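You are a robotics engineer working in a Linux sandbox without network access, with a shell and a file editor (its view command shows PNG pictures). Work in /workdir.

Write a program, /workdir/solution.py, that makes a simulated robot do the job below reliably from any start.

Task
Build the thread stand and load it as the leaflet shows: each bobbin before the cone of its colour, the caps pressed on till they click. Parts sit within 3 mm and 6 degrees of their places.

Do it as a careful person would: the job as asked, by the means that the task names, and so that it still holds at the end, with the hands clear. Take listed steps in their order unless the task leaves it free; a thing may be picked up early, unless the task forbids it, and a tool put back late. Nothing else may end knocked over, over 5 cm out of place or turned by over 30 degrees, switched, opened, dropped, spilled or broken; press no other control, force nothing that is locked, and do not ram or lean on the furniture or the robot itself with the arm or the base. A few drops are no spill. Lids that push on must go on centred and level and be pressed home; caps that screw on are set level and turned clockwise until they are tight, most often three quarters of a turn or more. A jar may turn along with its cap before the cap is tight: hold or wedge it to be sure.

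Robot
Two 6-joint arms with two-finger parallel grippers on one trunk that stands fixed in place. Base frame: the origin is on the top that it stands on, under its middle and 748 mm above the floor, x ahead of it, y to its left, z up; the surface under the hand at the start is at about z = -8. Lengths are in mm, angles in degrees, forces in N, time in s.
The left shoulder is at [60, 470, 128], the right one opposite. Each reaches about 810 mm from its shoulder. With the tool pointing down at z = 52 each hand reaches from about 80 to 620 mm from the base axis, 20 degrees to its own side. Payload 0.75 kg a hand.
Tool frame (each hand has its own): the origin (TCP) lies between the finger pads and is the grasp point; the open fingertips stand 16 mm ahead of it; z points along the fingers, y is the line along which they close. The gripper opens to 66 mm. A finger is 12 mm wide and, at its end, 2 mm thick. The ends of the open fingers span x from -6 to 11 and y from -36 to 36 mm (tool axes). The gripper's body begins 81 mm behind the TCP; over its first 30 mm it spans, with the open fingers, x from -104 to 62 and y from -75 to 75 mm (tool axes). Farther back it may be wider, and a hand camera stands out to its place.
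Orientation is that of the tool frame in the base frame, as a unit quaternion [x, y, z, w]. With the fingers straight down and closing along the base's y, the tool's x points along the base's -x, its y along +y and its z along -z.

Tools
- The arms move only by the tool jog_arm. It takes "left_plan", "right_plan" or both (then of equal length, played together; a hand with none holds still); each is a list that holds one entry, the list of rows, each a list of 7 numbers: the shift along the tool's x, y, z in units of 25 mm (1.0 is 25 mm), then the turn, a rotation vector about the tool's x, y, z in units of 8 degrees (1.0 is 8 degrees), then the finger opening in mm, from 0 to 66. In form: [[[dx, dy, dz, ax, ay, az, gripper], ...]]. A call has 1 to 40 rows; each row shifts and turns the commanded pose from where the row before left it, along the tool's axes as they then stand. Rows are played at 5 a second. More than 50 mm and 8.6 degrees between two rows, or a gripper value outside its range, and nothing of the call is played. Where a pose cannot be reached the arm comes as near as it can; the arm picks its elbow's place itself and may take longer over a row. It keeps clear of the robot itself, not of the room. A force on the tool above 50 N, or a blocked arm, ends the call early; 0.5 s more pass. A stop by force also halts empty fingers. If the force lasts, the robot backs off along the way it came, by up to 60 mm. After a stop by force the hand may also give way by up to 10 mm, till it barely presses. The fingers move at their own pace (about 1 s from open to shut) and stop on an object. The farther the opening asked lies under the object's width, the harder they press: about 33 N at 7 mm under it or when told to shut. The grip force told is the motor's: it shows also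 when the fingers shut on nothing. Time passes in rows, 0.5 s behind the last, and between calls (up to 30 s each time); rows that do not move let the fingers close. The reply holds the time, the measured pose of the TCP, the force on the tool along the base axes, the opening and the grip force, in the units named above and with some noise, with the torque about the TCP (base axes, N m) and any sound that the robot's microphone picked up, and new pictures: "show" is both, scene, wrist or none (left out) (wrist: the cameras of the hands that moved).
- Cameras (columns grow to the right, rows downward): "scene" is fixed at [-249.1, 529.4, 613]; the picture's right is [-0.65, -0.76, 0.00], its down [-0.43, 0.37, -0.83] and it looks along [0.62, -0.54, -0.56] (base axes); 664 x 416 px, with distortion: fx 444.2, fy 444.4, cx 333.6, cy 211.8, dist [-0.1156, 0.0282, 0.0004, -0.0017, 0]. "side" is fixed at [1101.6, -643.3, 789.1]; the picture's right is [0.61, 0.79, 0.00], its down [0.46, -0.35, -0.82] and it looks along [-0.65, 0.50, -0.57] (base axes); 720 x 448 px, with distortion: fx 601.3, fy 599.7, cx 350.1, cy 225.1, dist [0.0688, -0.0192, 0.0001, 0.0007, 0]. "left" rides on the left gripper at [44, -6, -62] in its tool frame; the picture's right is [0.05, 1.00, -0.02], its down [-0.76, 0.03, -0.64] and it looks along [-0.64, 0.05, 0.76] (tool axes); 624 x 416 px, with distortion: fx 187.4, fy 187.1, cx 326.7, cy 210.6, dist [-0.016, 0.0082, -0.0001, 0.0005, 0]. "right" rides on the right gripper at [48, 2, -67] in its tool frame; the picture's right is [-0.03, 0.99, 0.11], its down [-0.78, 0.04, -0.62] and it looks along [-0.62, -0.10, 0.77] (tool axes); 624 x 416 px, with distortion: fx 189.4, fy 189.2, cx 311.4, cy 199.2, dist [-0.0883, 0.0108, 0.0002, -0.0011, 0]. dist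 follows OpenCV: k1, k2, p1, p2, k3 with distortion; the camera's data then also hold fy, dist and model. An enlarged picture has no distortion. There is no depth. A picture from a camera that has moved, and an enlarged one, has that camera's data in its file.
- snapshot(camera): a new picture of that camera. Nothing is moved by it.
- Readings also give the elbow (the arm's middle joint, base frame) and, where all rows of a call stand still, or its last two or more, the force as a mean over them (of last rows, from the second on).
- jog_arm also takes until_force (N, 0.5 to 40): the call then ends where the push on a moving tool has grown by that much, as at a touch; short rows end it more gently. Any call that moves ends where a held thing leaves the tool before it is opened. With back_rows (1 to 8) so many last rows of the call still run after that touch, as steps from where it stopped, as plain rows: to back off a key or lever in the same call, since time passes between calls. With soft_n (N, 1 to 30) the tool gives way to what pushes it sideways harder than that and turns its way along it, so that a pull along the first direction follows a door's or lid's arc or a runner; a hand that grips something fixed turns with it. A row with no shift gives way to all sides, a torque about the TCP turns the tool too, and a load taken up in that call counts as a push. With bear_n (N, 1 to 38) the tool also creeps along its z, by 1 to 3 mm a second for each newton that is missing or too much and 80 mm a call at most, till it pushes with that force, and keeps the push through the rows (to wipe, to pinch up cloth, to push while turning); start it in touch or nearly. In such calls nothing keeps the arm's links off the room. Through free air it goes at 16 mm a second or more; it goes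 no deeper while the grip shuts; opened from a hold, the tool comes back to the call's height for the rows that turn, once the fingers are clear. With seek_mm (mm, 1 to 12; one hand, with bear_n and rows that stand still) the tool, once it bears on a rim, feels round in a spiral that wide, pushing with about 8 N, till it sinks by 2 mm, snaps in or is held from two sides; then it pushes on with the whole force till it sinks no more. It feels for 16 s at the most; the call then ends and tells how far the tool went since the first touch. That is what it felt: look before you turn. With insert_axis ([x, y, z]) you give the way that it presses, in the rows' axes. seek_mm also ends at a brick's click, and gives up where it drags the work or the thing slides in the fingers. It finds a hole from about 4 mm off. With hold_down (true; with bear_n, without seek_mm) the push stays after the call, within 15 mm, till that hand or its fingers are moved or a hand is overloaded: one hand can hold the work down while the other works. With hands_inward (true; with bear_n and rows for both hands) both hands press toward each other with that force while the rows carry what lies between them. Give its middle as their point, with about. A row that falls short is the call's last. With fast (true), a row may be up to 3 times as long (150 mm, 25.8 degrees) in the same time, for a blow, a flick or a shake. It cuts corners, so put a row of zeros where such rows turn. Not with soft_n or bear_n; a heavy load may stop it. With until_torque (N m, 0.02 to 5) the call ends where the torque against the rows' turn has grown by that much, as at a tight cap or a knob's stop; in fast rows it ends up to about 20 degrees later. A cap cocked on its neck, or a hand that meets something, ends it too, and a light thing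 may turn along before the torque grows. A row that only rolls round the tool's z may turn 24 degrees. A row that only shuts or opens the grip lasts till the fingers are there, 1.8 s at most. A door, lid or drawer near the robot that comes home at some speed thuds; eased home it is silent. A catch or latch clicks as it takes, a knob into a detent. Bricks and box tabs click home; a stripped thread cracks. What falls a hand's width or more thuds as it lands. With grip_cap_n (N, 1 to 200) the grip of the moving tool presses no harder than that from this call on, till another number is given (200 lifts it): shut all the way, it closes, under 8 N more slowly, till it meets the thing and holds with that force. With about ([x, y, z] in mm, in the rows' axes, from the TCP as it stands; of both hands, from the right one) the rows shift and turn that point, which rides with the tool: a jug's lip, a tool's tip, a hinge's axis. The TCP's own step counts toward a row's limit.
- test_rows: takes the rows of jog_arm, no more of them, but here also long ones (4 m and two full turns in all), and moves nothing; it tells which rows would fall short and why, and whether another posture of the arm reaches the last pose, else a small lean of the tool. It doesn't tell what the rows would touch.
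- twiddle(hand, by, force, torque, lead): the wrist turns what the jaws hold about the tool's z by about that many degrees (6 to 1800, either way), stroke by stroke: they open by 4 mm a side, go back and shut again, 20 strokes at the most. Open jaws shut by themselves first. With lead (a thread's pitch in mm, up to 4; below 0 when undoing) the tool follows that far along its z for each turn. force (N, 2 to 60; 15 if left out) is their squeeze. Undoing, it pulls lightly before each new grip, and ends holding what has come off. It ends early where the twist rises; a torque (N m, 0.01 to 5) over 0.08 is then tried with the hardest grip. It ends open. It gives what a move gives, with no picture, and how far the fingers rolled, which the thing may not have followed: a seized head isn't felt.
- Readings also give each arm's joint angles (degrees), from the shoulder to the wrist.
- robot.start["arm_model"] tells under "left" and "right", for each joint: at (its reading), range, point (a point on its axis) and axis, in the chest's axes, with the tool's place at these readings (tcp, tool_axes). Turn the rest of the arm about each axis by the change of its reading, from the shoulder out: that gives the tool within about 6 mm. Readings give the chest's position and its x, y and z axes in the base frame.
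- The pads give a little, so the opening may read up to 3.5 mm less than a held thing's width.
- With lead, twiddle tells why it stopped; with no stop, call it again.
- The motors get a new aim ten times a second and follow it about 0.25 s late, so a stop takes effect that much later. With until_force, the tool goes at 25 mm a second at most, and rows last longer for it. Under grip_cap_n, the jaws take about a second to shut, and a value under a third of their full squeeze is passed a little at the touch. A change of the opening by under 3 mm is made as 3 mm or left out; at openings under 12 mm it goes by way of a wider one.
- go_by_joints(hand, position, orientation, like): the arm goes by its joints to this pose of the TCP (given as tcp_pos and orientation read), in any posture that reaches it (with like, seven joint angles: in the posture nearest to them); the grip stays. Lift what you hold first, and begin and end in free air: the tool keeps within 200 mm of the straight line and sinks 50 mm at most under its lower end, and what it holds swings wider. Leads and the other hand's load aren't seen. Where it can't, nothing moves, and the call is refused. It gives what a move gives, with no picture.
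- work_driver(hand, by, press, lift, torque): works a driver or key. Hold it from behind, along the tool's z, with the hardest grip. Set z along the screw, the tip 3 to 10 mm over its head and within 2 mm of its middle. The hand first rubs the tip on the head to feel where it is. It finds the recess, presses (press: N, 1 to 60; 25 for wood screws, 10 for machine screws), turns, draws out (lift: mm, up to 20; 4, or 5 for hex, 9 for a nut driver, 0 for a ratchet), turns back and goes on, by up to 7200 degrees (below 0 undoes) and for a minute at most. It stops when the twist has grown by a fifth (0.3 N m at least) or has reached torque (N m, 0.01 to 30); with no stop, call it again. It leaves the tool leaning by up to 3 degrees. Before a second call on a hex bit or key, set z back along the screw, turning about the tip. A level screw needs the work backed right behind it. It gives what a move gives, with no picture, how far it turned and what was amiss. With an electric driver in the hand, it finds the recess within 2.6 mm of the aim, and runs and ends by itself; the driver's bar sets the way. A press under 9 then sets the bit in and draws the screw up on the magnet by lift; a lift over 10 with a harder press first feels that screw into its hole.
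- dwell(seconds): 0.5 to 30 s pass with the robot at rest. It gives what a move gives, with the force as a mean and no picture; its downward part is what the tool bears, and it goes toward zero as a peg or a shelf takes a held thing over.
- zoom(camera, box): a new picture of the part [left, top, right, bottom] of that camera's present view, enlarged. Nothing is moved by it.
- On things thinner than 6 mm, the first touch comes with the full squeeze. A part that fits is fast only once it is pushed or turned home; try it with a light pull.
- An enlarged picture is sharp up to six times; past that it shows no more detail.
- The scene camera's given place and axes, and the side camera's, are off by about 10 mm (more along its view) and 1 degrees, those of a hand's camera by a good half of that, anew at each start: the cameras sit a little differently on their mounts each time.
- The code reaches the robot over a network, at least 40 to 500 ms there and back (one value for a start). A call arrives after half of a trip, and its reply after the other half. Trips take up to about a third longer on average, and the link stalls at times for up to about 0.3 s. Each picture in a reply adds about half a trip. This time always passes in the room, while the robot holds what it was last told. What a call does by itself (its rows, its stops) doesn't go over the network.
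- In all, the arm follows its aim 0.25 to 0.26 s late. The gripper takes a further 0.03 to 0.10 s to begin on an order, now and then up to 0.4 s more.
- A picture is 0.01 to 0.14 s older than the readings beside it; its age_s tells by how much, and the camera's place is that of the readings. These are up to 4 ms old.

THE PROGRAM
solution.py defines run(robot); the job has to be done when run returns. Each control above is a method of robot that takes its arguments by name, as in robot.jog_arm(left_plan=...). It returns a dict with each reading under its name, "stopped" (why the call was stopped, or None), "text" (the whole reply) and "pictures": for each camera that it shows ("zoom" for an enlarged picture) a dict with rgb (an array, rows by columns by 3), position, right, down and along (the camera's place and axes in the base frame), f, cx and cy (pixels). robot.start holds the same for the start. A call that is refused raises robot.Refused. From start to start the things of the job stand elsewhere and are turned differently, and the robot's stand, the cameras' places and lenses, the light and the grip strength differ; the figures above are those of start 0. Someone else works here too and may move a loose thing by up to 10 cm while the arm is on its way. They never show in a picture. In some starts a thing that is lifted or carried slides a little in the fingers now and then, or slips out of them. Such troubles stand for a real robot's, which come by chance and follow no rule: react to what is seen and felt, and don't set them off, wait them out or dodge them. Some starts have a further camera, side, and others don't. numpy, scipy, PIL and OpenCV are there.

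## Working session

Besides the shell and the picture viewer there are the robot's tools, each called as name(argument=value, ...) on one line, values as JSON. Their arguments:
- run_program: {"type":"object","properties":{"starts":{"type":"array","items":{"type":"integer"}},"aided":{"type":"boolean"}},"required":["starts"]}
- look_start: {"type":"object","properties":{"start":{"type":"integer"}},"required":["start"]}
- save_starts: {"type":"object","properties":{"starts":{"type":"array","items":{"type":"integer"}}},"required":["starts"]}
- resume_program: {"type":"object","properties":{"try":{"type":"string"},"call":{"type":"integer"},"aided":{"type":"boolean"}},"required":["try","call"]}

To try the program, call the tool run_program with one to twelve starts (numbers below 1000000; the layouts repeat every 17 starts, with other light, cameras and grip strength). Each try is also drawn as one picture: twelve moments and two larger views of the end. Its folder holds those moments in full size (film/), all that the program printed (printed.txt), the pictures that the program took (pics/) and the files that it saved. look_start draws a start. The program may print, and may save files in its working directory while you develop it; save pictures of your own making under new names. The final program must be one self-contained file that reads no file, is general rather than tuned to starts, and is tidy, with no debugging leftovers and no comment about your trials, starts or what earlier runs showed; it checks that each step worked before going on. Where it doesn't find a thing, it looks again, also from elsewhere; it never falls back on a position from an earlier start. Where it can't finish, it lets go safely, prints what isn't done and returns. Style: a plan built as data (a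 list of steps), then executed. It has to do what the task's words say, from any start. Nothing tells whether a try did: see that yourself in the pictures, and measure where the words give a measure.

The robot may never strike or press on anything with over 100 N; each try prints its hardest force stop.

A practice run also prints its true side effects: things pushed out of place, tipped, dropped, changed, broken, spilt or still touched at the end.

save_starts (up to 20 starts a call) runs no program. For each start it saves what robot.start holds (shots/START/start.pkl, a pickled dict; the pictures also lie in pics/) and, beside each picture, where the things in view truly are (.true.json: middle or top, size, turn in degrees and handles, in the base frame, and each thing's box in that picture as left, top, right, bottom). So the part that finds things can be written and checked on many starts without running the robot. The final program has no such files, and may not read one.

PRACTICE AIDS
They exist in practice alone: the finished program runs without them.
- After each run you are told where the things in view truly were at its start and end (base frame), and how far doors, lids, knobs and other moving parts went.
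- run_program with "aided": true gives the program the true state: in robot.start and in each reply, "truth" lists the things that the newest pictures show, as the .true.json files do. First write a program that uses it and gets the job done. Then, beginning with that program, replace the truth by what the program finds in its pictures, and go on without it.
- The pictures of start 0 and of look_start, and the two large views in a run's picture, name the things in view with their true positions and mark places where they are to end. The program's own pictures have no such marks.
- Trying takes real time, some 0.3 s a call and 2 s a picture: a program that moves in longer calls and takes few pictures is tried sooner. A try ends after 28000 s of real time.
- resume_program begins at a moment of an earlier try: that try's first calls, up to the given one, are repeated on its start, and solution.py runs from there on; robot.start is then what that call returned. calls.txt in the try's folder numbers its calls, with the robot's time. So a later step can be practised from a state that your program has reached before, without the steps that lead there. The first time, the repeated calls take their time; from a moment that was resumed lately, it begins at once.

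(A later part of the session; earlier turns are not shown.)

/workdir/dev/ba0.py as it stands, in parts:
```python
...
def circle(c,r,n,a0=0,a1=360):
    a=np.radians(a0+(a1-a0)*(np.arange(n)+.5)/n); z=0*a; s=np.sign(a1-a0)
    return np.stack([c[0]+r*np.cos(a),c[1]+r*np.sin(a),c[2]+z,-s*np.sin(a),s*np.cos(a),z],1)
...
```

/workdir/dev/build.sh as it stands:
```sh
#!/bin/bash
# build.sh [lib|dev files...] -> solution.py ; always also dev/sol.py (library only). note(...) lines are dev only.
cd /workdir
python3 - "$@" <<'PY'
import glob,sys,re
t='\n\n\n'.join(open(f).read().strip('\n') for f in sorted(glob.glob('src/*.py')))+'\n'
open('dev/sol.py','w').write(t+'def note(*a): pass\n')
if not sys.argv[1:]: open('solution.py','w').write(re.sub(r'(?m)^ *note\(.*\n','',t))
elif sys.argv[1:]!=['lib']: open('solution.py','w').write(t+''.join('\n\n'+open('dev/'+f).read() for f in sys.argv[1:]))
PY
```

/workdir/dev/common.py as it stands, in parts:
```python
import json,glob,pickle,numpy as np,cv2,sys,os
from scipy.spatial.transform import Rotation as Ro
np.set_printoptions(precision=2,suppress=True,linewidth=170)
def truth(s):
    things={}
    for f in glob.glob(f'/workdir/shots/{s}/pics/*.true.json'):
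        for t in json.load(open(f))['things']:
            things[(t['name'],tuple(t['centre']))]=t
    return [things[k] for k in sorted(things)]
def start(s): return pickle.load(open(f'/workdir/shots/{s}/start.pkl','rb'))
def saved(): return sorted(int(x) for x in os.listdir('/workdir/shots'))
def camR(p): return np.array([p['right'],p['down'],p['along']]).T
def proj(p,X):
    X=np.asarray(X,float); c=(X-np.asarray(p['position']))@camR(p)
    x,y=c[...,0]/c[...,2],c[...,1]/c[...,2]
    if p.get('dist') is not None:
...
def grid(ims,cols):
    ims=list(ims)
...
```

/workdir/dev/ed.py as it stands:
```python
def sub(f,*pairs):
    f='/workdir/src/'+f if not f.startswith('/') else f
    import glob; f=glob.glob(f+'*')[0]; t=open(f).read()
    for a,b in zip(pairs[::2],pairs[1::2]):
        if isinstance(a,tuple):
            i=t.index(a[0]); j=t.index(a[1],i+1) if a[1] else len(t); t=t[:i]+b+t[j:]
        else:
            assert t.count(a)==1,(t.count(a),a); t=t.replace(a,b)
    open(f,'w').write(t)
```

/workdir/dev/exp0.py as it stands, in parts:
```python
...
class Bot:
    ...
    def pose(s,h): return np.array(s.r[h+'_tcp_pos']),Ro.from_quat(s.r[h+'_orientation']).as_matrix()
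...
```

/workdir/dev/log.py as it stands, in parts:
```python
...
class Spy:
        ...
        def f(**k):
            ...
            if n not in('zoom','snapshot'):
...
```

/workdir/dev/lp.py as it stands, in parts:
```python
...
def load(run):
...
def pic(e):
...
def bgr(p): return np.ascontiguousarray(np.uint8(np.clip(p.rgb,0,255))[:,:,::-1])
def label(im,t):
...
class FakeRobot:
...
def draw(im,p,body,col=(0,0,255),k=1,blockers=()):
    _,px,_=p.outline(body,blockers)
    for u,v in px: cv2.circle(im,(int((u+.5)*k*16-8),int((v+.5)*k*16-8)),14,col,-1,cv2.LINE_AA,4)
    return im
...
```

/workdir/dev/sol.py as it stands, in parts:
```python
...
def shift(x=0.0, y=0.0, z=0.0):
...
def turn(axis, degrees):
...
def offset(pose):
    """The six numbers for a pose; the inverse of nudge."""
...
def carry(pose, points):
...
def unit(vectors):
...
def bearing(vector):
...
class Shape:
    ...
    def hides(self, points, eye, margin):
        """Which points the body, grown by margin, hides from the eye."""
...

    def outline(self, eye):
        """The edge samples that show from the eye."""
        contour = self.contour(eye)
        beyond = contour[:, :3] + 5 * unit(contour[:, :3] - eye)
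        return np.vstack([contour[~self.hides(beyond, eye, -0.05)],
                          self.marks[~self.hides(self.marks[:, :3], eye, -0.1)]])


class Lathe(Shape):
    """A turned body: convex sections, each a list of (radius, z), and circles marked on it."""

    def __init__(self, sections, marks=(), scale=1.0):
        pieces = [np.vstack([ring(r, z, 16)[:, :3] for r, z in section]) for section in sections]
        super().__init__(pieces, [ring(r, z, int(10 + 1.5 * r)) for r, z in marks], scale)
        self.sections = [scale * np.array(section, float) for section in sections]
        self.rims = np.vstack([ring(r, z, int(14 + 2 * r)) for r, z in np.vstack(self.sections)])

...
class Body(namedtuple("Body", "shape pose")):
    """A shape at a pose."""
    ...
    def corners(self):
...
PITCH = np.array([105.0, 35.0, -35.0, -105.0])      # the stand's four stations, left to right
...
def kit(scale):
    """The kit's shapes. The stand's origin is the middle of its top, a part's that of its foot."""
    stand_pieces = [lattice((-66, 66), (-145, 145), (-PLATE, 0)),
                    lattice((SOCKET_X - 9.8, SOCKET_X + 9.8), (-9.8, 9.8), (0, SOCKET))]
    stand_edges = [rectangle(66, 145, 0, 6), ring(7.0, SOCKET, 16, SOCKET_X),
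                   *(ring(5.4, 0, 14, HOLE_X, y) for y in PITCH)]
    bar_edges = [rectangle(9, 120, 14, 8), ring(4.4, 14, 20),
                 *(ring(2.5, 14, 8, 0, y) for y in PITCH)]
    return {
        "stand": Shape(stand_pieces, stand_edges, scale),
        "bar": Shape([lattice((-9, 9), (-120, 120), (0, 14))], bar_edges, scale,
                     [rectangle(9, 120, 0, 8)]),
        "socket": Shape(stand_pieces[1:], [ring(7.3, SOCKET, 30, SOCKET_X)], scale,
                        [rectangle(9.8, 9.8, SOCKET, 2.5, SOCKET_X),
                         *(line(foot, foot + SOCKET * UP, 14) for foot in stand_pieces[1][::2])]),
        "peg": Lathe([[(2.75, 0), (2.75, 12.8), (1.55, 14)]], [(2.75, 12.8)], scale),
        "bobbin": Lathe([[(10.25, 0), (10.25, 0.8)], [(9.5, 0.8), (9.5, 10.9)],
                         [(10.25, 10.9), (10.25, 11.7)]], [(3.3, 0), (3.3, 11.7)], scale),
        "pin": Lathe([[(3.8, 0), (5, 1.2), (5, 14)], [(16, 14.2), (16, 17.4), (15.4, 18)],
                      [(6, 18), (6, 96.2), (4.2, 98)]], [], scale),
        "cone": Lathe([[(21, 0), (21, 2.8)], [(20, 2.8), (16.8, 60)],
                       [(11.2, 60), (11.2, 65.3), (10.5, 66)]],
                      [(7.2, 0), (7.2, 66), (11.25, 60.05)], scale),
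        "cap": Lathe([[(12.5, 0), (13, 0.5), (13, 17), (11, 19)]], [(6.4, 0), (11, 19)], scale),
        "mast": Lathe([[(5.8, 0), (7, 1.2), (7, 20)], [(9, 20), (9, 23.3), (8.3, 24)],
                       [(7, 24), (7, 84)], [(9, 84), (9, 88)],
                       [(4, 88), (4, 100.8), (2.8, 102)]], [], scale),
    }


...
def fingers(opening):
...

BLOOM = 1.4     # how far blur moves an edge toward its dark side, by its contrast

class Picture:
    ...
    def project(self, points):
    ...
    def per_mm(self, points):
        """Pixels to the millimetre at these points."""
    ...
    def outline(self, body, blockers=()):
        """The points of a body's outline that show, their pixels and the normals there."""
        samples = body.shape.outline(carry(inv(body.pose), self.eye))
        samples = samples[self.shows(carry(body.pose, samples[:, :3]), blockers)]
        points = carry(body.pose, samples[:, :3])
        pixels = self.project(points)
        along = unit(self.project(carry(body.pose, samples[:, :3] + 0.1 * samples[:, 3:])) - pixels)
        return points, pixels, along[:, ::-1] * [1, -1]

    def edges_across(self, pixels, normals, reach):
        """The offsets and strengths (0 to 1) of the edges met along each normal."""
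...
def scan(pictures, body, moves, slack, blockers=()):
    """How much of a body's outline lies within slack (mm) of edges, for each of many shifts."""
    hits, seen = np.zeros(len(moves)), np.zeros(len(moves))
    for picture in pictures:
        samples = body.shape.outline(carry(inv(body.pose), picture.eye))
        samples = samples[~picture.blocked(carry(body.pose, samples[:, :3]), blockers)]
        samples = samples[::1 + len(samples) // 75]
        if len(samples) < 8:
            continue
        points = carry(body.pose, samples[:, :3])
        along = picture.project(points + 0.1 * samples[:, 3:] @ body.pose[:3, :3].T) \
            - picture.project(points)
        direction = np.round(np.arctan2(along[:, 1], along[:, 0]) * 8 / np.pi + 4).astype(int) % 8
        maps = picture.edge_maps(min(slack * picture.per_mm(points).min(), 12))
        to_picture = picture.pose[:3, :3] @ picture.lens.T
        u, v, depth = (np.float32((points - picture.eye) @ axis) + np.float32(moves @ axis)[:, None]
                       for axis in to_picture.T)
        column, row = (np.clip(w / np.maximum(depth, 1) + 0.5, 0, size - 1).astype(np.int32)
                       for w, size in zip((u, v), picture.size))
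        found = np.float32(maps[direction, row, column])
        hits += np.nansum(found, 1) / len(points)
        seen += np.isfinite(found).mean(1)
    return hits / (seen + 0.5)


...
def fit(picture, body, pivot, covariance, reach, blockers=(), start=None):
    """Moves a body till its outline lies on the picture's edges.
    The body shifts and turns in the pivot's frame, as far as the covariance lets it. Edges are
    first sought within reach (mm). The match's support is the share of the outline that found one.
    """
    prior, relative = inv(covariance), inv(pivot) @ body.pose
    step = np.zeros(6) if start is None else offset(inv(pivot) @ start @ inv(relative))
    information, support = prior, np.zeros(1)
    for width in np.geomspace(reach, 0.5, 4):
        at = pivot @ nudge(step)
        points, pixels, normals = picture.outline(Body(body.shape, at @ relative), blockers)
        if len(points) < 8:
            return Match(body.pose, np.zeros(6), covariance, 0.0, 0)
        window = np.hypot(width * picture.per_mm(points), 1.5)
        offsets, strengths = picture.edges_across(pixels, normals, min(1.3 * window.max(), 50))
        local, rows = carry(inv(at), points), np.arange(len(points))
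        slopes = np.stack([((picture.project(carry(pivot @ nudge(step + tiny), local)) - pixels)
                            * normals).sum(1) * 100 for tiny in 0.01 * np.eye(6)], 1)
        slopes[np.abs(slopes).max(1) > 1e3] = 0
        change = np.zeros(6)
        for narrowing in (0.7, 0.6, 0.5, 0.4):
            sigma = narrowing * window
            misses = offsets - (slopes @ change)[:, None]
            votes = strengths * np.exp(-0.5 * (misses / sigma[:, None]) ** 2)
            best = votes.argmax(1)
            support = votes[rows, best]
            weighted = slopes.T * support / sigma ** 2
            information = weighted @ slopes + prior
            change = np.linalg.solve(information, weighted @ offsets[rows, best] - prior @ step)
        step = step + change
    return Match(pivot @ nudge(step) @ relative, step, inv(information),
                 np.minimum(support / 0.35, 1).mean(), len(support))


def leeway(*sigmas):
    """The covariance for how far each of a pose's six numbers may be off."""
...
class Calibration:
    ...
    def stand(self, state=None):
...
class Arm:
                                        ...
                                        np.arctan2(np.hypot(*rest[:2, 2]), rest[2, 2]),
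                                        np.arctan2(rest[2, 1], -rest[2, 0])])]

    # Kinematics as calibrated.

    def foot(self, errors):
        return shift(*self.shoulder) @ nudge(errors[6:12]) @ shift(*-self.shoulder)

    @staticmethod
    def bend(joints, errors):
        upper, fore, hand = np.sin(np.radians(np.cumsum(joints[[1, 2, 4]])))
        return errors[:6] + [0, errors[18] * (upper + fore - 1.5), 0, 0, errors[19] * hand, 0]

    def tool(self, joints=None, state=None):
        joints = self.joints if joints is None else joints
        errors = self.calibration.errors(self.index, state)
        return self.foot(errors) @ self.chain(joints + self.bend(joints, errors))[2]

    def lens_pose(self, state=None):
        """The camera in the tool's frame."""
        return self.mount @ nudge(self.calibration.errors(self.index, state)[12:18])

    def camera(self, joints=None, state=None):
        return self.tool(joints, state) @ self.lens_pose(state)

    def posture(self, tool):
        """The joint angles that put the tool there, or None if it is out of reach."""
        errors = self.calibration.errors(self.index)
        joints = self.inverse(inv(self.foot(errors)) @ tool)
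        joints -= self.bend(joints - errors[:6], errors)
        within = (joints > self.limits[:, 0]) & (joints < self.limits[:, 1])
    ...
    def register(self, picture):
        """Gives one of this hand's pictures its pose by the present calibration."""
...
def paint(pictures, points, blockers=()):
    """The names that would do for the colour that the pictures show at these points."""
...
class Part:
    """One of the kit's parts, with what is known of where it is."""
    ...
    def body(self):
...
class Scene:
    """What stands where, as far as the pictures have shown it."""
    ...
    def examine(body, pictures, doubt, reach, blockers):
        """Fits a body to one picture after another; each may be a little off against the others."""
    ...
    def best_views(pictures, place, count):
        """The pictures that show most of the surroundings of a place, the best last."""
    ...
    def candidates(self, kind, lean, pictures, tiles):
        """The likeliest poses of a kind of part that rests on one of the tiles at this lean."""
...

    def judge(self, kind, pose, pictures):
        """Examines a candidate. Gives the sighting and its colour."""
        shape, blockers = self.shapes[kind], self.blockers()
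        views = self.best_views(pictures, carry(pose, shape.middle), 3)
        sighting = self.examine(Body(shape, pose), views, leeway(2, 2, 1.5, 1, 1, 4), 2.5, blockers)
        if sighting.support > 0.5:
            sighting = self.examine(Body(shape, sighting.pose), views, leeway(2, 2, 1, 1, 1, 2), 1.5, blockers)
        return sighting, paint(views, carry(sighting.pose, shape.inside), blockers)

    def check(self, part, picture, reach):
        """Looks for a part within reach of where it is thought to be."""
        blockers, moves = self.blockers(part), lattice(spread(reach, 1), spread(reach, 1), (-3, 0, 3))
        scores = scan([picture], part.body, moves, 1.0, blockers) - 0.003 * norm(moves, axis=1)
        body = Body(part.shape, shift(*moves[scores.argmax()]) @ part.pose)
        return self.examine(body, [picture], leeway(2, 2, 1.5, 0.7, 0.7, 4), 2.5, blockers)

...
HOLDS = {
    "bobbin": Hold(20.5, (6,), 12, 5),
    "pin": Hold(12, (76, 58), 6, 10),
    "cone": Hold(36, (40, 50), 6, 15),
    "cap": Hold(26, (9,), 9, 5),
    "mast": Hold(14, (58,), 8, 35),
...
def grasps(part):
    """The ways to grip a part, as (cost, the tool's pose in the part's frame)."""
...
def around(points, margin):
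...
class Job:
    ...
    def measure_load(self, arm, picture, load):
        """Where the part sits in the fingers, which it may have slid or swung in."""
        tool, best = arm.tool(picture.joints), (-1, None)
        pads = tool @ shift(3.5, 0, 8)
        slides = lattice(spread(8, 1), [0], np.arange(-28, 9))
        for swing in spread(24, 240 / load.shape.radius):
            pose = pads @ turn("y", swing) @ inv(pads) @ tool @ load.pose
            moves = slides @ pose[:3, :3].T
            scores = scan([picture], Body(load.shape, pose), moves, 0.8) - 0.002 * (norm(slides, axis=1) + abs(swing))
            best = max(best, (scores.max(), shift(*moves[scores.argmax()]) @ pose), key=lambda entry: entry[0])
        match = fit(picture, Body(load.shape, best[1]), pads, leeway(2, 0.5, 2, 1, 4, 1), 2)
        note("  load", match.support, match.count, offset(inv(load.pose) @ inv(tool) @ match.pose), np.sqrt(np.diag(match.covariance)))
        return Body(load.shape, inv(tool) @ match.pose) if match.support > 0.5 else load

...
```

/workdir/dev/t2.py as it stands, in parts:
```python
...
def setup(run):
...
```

View /tmp/a.png

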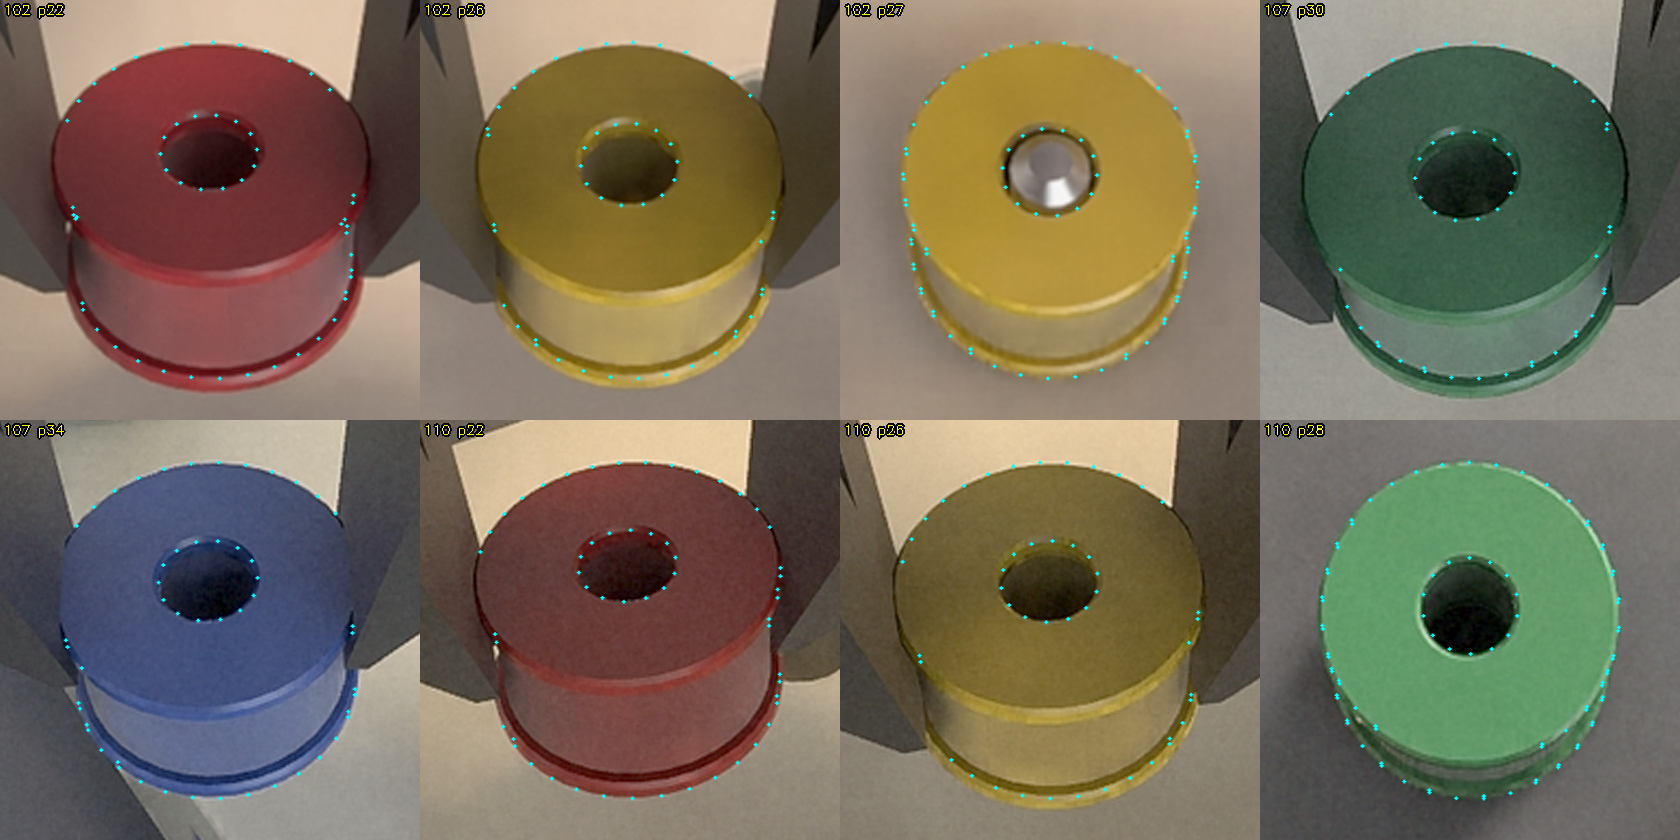

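```bash
cd /workdir/dev && python3 - <<'EOF'
from ed import sub
sub('10',('    def outline(self, eye):','class Lathe'),'''    def outline(self, eye):
        """The edge samples that show from the eye, each with the side (1 or -1; 0 for a mark) that is outside."""
        contour = self.contour(eye)
        sights = unit(contour[:, :3] - eye)
        shown = ~self.hides(contour[:, :3] + 5 * sights, eye, -0.05)
        contour, sights = contour[shown], sights[shown]
        beside = contour[:, :3] + 25 * sights + 0.8 * unit(np.cross(contour[:, 3:], sights))
        marks = self.marks[~self.hides(self.marks[:, :3], eye, -0.5)]
        return np.vstack([np.c_[contour, 1 - 2 * self.hides(beside, eye, 0)], np.c_[marks, np.zeros(len(marks))]])


''',('        "bobbin": Lathe','        "pin"'),'''        "bobbin": Lathe([[(10, 0), (10.25, 0.25), (10.25, 0.8)], [(9.5, 0.8), (9.5, 10.9)],
                         [(10.25, 10.9), (10.25, 11.45), (10, 11.7)]], [(3.3, 0.45), (3.3, 11.25)], scale),
''')
sub('20','''their pixels and the normals there."""''','''their pixels, the normals and the outer sides."""''',
'''samples[:, :3] + 0.1 * samples[:, 3:])) - pixels)
        return points, pixels, along[:, ::-1] * [1, -1]''','''samples[:, :3] + 0.1 * samples[:, 3:6])) - pixels)
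        return points, pixels, along[:, ::-1] * [1, -1], samples[:, 6]''',
'samples[:, 3:] @ body.pose','samples[:, 3:6] @ body.pose',
'points, pixels, normals = picture.outline(Body','points, pixels, normals, outside = picture.outline(Body',
'''        offsets, strengths = picture.edges_across(pixels, normals, min(1.3 * window.max(), 50))
''','''        normals[outside < 0] *= -1
        rim = int(2 * RIM * picture.per_mm(points).mean())
        offsets, strengths = picture.edges_across(pixels, normals, min(1.3 * window.max() + rim / 2, 60))
        beyond = np.zeros_like(strengths)
        for k in range(1, rim):
            beyond[:, :-k] = np.maximum(beyond[:, :-k], strengths[:, k:])
        outermost = 1 - abs(outside[:, None]) * np.clip(4 * beyond - 1.3, 0, 0.95)
''',
'''            best = votes.argmax(1)
            support = votes[rows, best]
            weighted = slopes.T * support / sigma ** 2
''','''            best, support = (votes * outermost).argmax(1), votes.max(1)
            weighted = slopes.T * (votes * outermost)[rows, best] / sigma ** 2
''','BLOOM = 1.4 ','RIM = 2.0       # of edges this close together, the outermost is taken for a contour\nBLOOM = 1.4 ')
sub('60','''        pads = tool @ shift(3.5, 0, 8)
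''','''        pads = tool @ shift(3.5, 0, 8)
        picture.fingers = Body(fingers(arm.opening + 4), picture.fingers.pose)
''')
sub('/workdir/dev/lp.py','_,px,_=p.outline(body,blockers)','px=p.outline(body,blockers)[1]')
EOF
./build.sh lib; cat > t6.py <<'EOF'
# in-hand fit vs where the part really went in
from lp import *
from multiprocessing import Pool
cv2.setNumThreads(1)
def one(r):
    L=load(r); job=Job(FakeRobot(L[0]['r'])); cal=job.calibration; out=[]
    for i,e in enumerate(L):
        if e['kind']!='pic' or e['tag']!='line_up' or len(e['fits'])<2: continue
        cal.state=e['state']; cal.scale=e['scale']; sc=job.scene=job.scene or Scene(cal); a=job.arms[e['hand']=='right']; a.opening=e['opening']; a.joints=e['joints']
        p=a.register(pic(e)); f,t=e['fits'][:2]; tool=a.tool(); sh=sc.shapes[f['name']]
        if f['support']<.7 or t['support']<.6: continue
        old=inv(tool)@f['pose']; g=min((g for c,g in grasps(Part(f['name'],'',sh))),key=lambda g:norm(offset(g@old)))
        new=job.measure_load(a,p,Body(sh,inv(g))).pose
        tb=Body(sc.shapes[t['name']],t['start']); top=tb.corners[tb.corners[:,2]>tb.corners[:,2].max()-1].mean(0) if t['name']!='stand' else min((carry(cal.stand(),cal.scale*np.array([6,y,0])) for y in PITCH),key=lambda h:norm(h-(tool@new)[:3,3]))
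        bl=[Body(q.shape,ps) for q,(ps,s) in zip(sc.parts,e['parts']) if ps is not None and not(q.shape is tb.shape and norm(ps[:3,3]-tb.pose[:3,3])<8)]
        m=fit(p,tb,shift(*top),leeway(1,1,1,.3,.3,.3),2.5,[Body(sh,tool@new),*bl])
        k=next(k for k in range(i,len(L)) if L[k]['kind']=='move' and 'press' in L[k]['tags'])
        R=turn('z',bearing(-tool[:3,0]))[:3,:3]; T=[a.tool(L[k-j]['joints']) for j in(1,2)]
        mo,mn=[(np.mean([(x@h)[:3,3] for x in T],0)-carry(tp@inv(t['start']),top))@R for h,tp in((old,t['pose']),(new,m.pose))]
        out.append((f['name'],r[-3:],e['no'],mo[:2],mn[:2],offset(g@new)[[0,2,4]],m.step[:3]@R))
    return out
if __name__=='__main__':
    O=sum(Pool(2).map(one,['013_start102','013_start107','013_start110']),[])
    np.set_printoptions(precision=1)
    for k in HOLDS:
        S=[o for o in O if o[0]==k and norm(o[3])<5]
        if S: print(k,len(S),*[f'{n} {np.mean([o[j] for o in S],0)}+-{np.std([o[j] for o in S],0)}' for j,n in((3,'old'),(4,'new'),(5,'load'),(6,'tgt'))])
    for o in O:
        if o[0] in sys.argv: print(*o)
EOF
OMP_NUM_THREADS=1 python3 t6.py bobbin cone
```

```text
bobbin 12 old [1.2 0.1]+-[1.1 0.3] new [-1.   0.2]+-[0.7 0.3] load [-0.7  1.3  0.5]+-[0.9 1.5 1.7] tgt [ 0.2  0.3 -0.2]+-[0.2 0.1 0.2]
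pin 10 old [0.8 0.1]+-[0.6 0.6] new [0.8 0.1]+-[0.6 0.6] load [ 1.4  1.3 -0.8]+-[1.6 1.5 1.1] tgt [-0.   0.3  0.9]+-[0.1 0.1 0.2]
cone 10 old [ 1.  -0.2]+-[0.6 0.3] new [-0.2 -0.1]+-[1.1 0.4] load [-1.9  0.3  1.7]+-[1.4 4.7 0.8] tgt [0.5 0.4 0.4]+-[0.3 0.2 0.2]
cap 8 old [ 0.8 -0.3]+-[0.5 0.6] new [ 0.8 -0.4]+-[0.6 0.5] load [-0.3  0.5 -0.1]+-[0.7 0.3 0.3] tgt [ 0.4 -0.2  0.3]+-[0.4 0.3 0.2]
mast 3 old [ 0.4 -0. ]+-[0.5 0.3] new [ 0.6 -0.1]+-[0.5 0.4] load [-0.7  3.  -0.5]+-[1.3 1.6 0.9] tgt [-0.7  0.   1.5]+-[0.3 0.3 0.3]
bobbin 102 22 [3.4 0. ] [-1.9  0.2] [-1.   0.9  0.7] [ 0.2  0.3 -0.1]
bobbin 102 26 [ 2.1 -0.1] [-0.9  0.1] [-1.1  1.6  2.5] [-0.2  0.2 -0.5]
bobbin 102 30 [ 0.5 -0.2] [-1.6 -0.3] [-0.1  2.   1.5] [ 0.3  0.4 -0.2]
bobbin 102 34 [ 0.  -0.4] [-1.1 -0.4] [ 0.7 -0.2 -1.6] [ 0.3  0.3 -0.1]
cone 102 54 [0.9 0.1] [-1.5  0.2] [-0.3  2.2  0.4] [0.5 0.8 0.4]
cone 102 58 [1.1 0. ] [-1.   0.1] [-1.5  1.3  1.5] [0.8 0.4 0. ]
cone 102 62 [1.  0.1] [1.  0.1] [-2.7  4.6  3.1] [1.  0.4 0.4]
cone 102 66 [ 0.7 -0.5] [-1.4 -0.4] [-2.7  1.5  1.5] [0.6 0.6 0.5]
bobbin 107 22 [1.9 0.7] [0.5 0.6] [-0.7  2.3 -1.2] [ 0.2  0.3 -0.2]
bobbin 107 26 [2.2 0.3] [-0.9  0.1] [-1.3  1.4  0.7] [ 0.1  0.3 -0.3]
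bobbin 107 30 [1.6 0.1] [-1.9  0.1] [-1.2  3.   4.3] [ 0.3  0.4 -0.1]
bobbin 107 34 [-0.5  0.3] [-1.   0.2] [-1.  -2.1 -0.5] [ 0.5  0.2 -0.6]
cone 107 54 [ 1.7 -0.5] [-0.4 -0.7] [-3.9  0.8  2.5] [-0.   0.4  0.5]
cone 107 58 [ 0.6 -0.1] [0.  0.1] [0.3 1.8 1.6] [0.8 0.2 0.5]
cone 107 66 [ 1.3 -0.2] [ 1.2 -0.2] [-1.6  1.   0.8] [0.2 0.1 0.8]
bobbin 110 22 [-0.1  0.7] [-1.4  0.8] [-2.3  0.6  0.3] [ 0.   0.1 -0.1]
bobbin 110 26 [1.6 0. ] [-1.3  0.5] [-0.1  1.1  1.5] [ 0.2  0.2 -0. ]
bobbin 110 30 [0.5 0.1] [-0.1  0.1] [ 1.   3.8 -2.2] [-0.2  0.3 -0. ]
bobbin 110 34 [ 0.6 -0.1] [-0.8  0.3] [-0.9  1.   0.5] [ 0.3  0.2 -0.5]
cone 110 54 [ 1. -1.] [-1.1 -0.8] [ -4.3 -13.5   1.1] [0.2 0.4 0.2]
cone 110 58 [-0.   0.1] [-0.6  0.4] [-1.2  1.   2.7] [0.9 0.5 0.3]
cone 110 66 [ 2.2 -0.3] [ 1.5 -0.1] [-1.6  2.5  1.7] [0.1 0.6 0.6]
```

```bash
cd /workdir/dev && cat >> lp.py <<'EOF'
def crop(p,px,w,t=''):
    c=(px.min(0)+px.max(0))/2; k=w/(np.ptp(px,axis=0).max()*1.25)
    M=np.array([[-k,0,w/2+k*c[0]],[0,-k,w/2+k*c[1]]]); im=cv2.warpAffine(bgr(p),M,(w,w),flags=cv2.INTER_CUBIC); im=np.uint8(255*(im/255.)**.7)
    for u,v in px@M[:,:2].T+M[:,2]: cv2.circle(im,(int(u*16),int(v*16)),20,(255,255,0),-1,cv2.LINE_AA,4)
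    return label(im,t)
EOF
python3 - <<'EOF'
from ed import sub
sub('/workdir/dev/t6.py',"m.step[:3]@R))","m.step[:3]@R,crop(p,p.outline(Body(sh,tool@new))[1],380,f'{r[-3:]} {e[\"no\"]}')))","print(*o)","print(*o[:-1])\n    cv2.imwrite('/tmp/a.png',grid([o[-1] for o in O if f'{o[1]}:{o[2]}' in sys.argv] or [O[0][-1]],4))")
EOF
OMP_NUM_THREADS=1 python3 t6.py 102:22 107:30 107:22 110:22 102:54 102:62 107:66 110:54 >/dev/null
```

```text
(no output)
```

View /tmp/a.png

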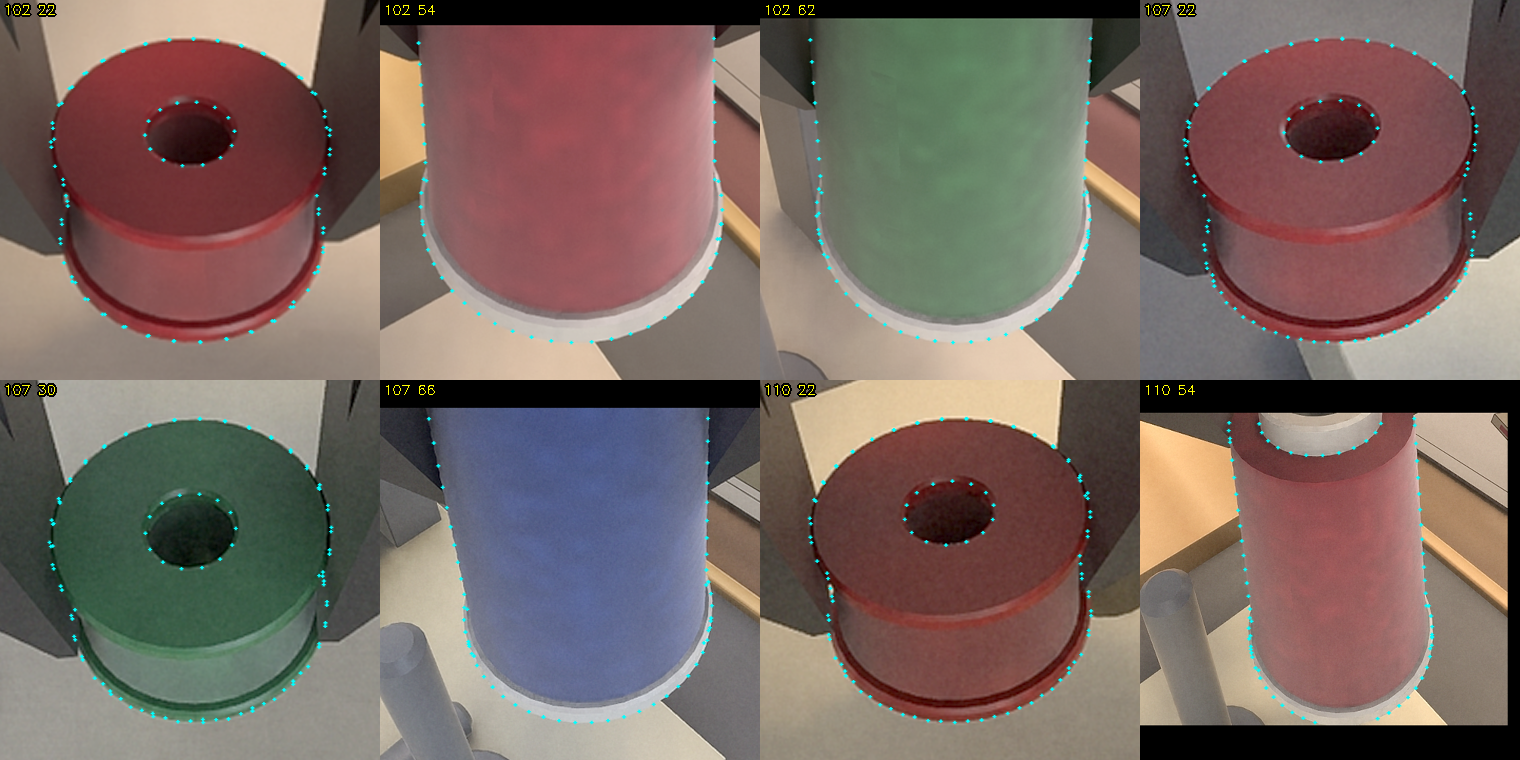

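```bash
cd /workdir/dev && python3 - <<'EOF'
from ed import sub
sub('10','[(9.5, 0.8), (9.5, 10.9)]','[(9.05, 0.8), (9.05, 10.9)]','[(7.2, 0), (7.2, 66), (11.25, 60.05)]','[(7.2, 0), (20, 2.8), (11.25, 60.05), (7.2, 66)]')
sub('60','leeway(2, 0.5, 2, 1, 4, 1), 2)','leeway(2, 0.5, 2, 0.7, 2, 0.7), 2)')
EOF
./build.sh lib; OMP_NUM_THREADS=1 python3 t6.py | head -3; sed -i 's/(20, 2.8)/(19.8, 2.8)/g' sol.py;  OMP_NUM_THREADS=1 python3 t6.py | grep ^cone;  sed -i 's/(19.8, 2.8)/(19.8, 3)/g; s/(21, 2.8)/(21, 3)/' sol.py;  OMP_NUM_THREADS=1 python3 t6.py | grep ^cone; sed -i 's/(19.8, 3)/(20, 3)/g; s/(16.8, 60)/(17, 60)/' sol.py;  OMP_NUM_THREADS=1 python3 t6.py | grep ^cone; sed -i 's/^BLOOM = 1.4/BLOOM = 0.7/' sol.py;  OMP_NUM_THREADS=1 python3 t6.py
```

```text
bobbin 12 old [1.2 0.1]+-[1.1 0.3] new [-1.   0.2]+-[0.6 0.3] load [-0.7  1.3  0.5]+-[0.9 1.4 1.5] tgt [ 0.2  0.3 -0.2]+-[0.2 0.1 0.2]
pin 10 old [0.8 0.1]+-[0.6 0.6] new [0.9 0.1]+-[0.6 0.6] load [ 1.4  1.3 -1. ]+-[1.6 1.5 1.4] tgt [-0.   0.3  0.9]+-[0.1 0.1 0.2]
cone 10 old [ 1.  -0.2]+-[0.6 0.3] new [-0.2 -0.1]+-[1.1 0.4] load [-2.   0.3  1.4]+-[1.4 4.7 0.6] tgt [0.5 0.4 0.4]+-[0.3 0.2 0.2]
cone 10 old [ 1.  -0.2]+-[0.6 0.3] new [-0.2 -0.1]+-[1.1 0.4] load [-2.   0.4  0.5]+-[1.4 4.7 0.9] tgt [0.5 0.4 0.4]+-[0.3 0.2 0.2]
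cone 10 old [ 1.  -0.2]+-[0.6 0.3] new [-0.2 -0.1]+-[1.1 0.4] load [-1.9  0.2  0.3]+-[1.5 4.7 0.9] tgt [0.5 0.4 0.4]+-[0.3 0.2 0.2]
cone 10 old [ 1.  -0.2]+-[0.6 0.3] new [-0.1 -0.1]+-[1.1 0.4] load [-1.8 -0.2  1.5]+-[1.4 4.7 0.8] tgt [0.5 0.4 0.4]+-[0.3 0.2 0.2]
bobbin 12 old [1.2 0.1]+-[1.1 0.3] new [-1.   0.2]+-[0.6 0.3] load [-0.6  1.2  0.6]+-[0.9 1.5 1.5] tgt [ 0.2  0.3 -0.2]+-[0.2 0.1 0.2]
pin 10 old [0.8 0.1]+-[0.6 0.6] new [1.  0.1]+-[0.7 0.6] load [ 1.5  1.2 -1. ]+-[1.6 1.5 1.4] tgt [-0.   0.3  0.9]+-[0.1 0.1 0.2]
cone 10 old [ 1.  -0.2]+-[0.6 0.3] new [-0.2 -0.1]+-[1.  0.4] load [-1.9 -0.1  1.5]+-[1.4 4.7 0.8] tgt [0.5 0.4 0.4]+-[0.4 0.2 0.2]
cap 8 old [ 0.8 -0.3]+-[0.5 0.6] new [ 0.8 -0.4]+-[0.6 0.5] load [-0.2  0.4 -0.2]+-[0.7 0.3 0.3] tgt [ 0.4 -0.2  0.5]+-[0.4 0.3 0.4]
mast 3 old [ 0.4 -0. ]+-[0.5 0.3] new [ 0.5 -0.1]+-[0.5 0.4] load [-0.7  3.  -0.4]+-[1.3 1.6 0.8] tgt [-0.6  0.   1.4]+-[0.3 0.2 0.3]
```

```bash
cd /workdir/dev && python3 - <<'EOF'
from ed import sub
sub('10','[[(21, 0), (21, 2.8)], [(20, 2.8), (16.8, 60)],','[[(21, 0), (21, 3)], [(19.8, 3), (16.8, 60)],','(20, 2.8), (11.25','(19.8, 3), (11.25')
sub('40',('    def judge(self','    def check('),'''    @staticmethod
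    def doubt(pose):
        """How far a part may be from a pose that a scan gave; a fallen one may lean on something."""
        return leeway(2, 2, 2, 0.8, 0.8, 4) if abs(pose[2, 2]) > 0.99 else leeway(3, 3, 4, 5, 5, 5)

    def judge(self, kind, pose, pictures):
        """Examines a candidate. Gives the sighting and its colour."""
        shape, blockers = self.shapes[kind], self.blockers()
        views = self.best_views(pictures, carry(pose, shape.middle), 3)
        sighting = self.examine(Body(shape, pose), views, self.doubt(pose), 3, blockers)
        if sighting.support > 0.45:
            sighting = self.examine(Body(shape, sighting.pose), views, self.doubt(pose), 2, blockers)
        return sighting, paint(views, carry(sighting.pose, shape.inside), blockers)

''')
EOF
./build.sh lib; cat > t7.py <<'EOF'
from t2 import *
ims=[]
for run,name in (('012_start112','red thread'),('012_start116','LY'),('011_start109','LY'),('011_start104','blue thread'),('011_start103','blue thread')):
    L,cal,A,sc,P=setup(run); T=truth(int(run[-3:])%17); b=[t for t in T if 'base' in t['name']][0]
    W=cal.stand()@inv(shift(*b['centre'][:2],b['centre'][2]-22*sc.scale)@turn('z',b['yaw']+90))
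    t=min([t for t in T if 'pin' in t['name']],key=lambda t:t['centre'][2]) if name=='LY' else [t for t in T if name in t['name']][0]
    c=carry(W,t['centre']); pp=P['survey']+P['cal']; k='pin' if name=='LY' else 'cone'
    C=sc.candidates(k,sc.shapes[k].lying if name=='LY' else 0,pp,[np.r_[c[:2],cal.state[2]-21]])
    J=sorted([sc.judge(k,p,pp) for p in C],key=lambda j:-j[0].support); print(run,carry(inv(cal.stand()),c),[(round(s.support,2),s.count,col) for s,col in J[:3]])
    V=sc.best_views(pp,c,3)
    for p in (V*3)[:3]:
        im=crop(p,np.vstack([p.outline(Body(sc.shapes[k],J[0][0].pose))[1] if J else np.zeros((0,2)),p.project(around(c[None],45))]),300,run[-3:]); ims.append(im)
cv2.imwrite('/tmp/a.png',grid(ims,6))
EOF
python3 t7.py
```

```text
012_start112 [  74.31 -201.87   10.68] [(np.float64(0.95), 517, ['steel', 'grey', 'red'])]
012_start116 [167.47 330.05 -15.45] [(np.float64(0.7), 443, ['steel', 'grey']), (np.float64(0.62), 443, ['steel', 'grey']), (np.float64(0.57), 446, ['steel', 'grey'])]
011_start109 [-84.48 298.83  -9.26] [(np.float64(0.45), 467, ['steel', 'grey', 'red']), (np.float64(0.45), 474, ['steel', 'grey', 'red']), (np.float64(0.44), 461, ['steel', 'grey', 'red'])]
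011_start104 [ 197.36 -267.49    5.37] [(np.float64(0.87), 520, ['steel', 'grey', 'blue'])]
011_start103 [-132.43 -312.87   10.5 ] [(np.float64(0.59), 540, ['steel', 'grey', 'blue'])]
```

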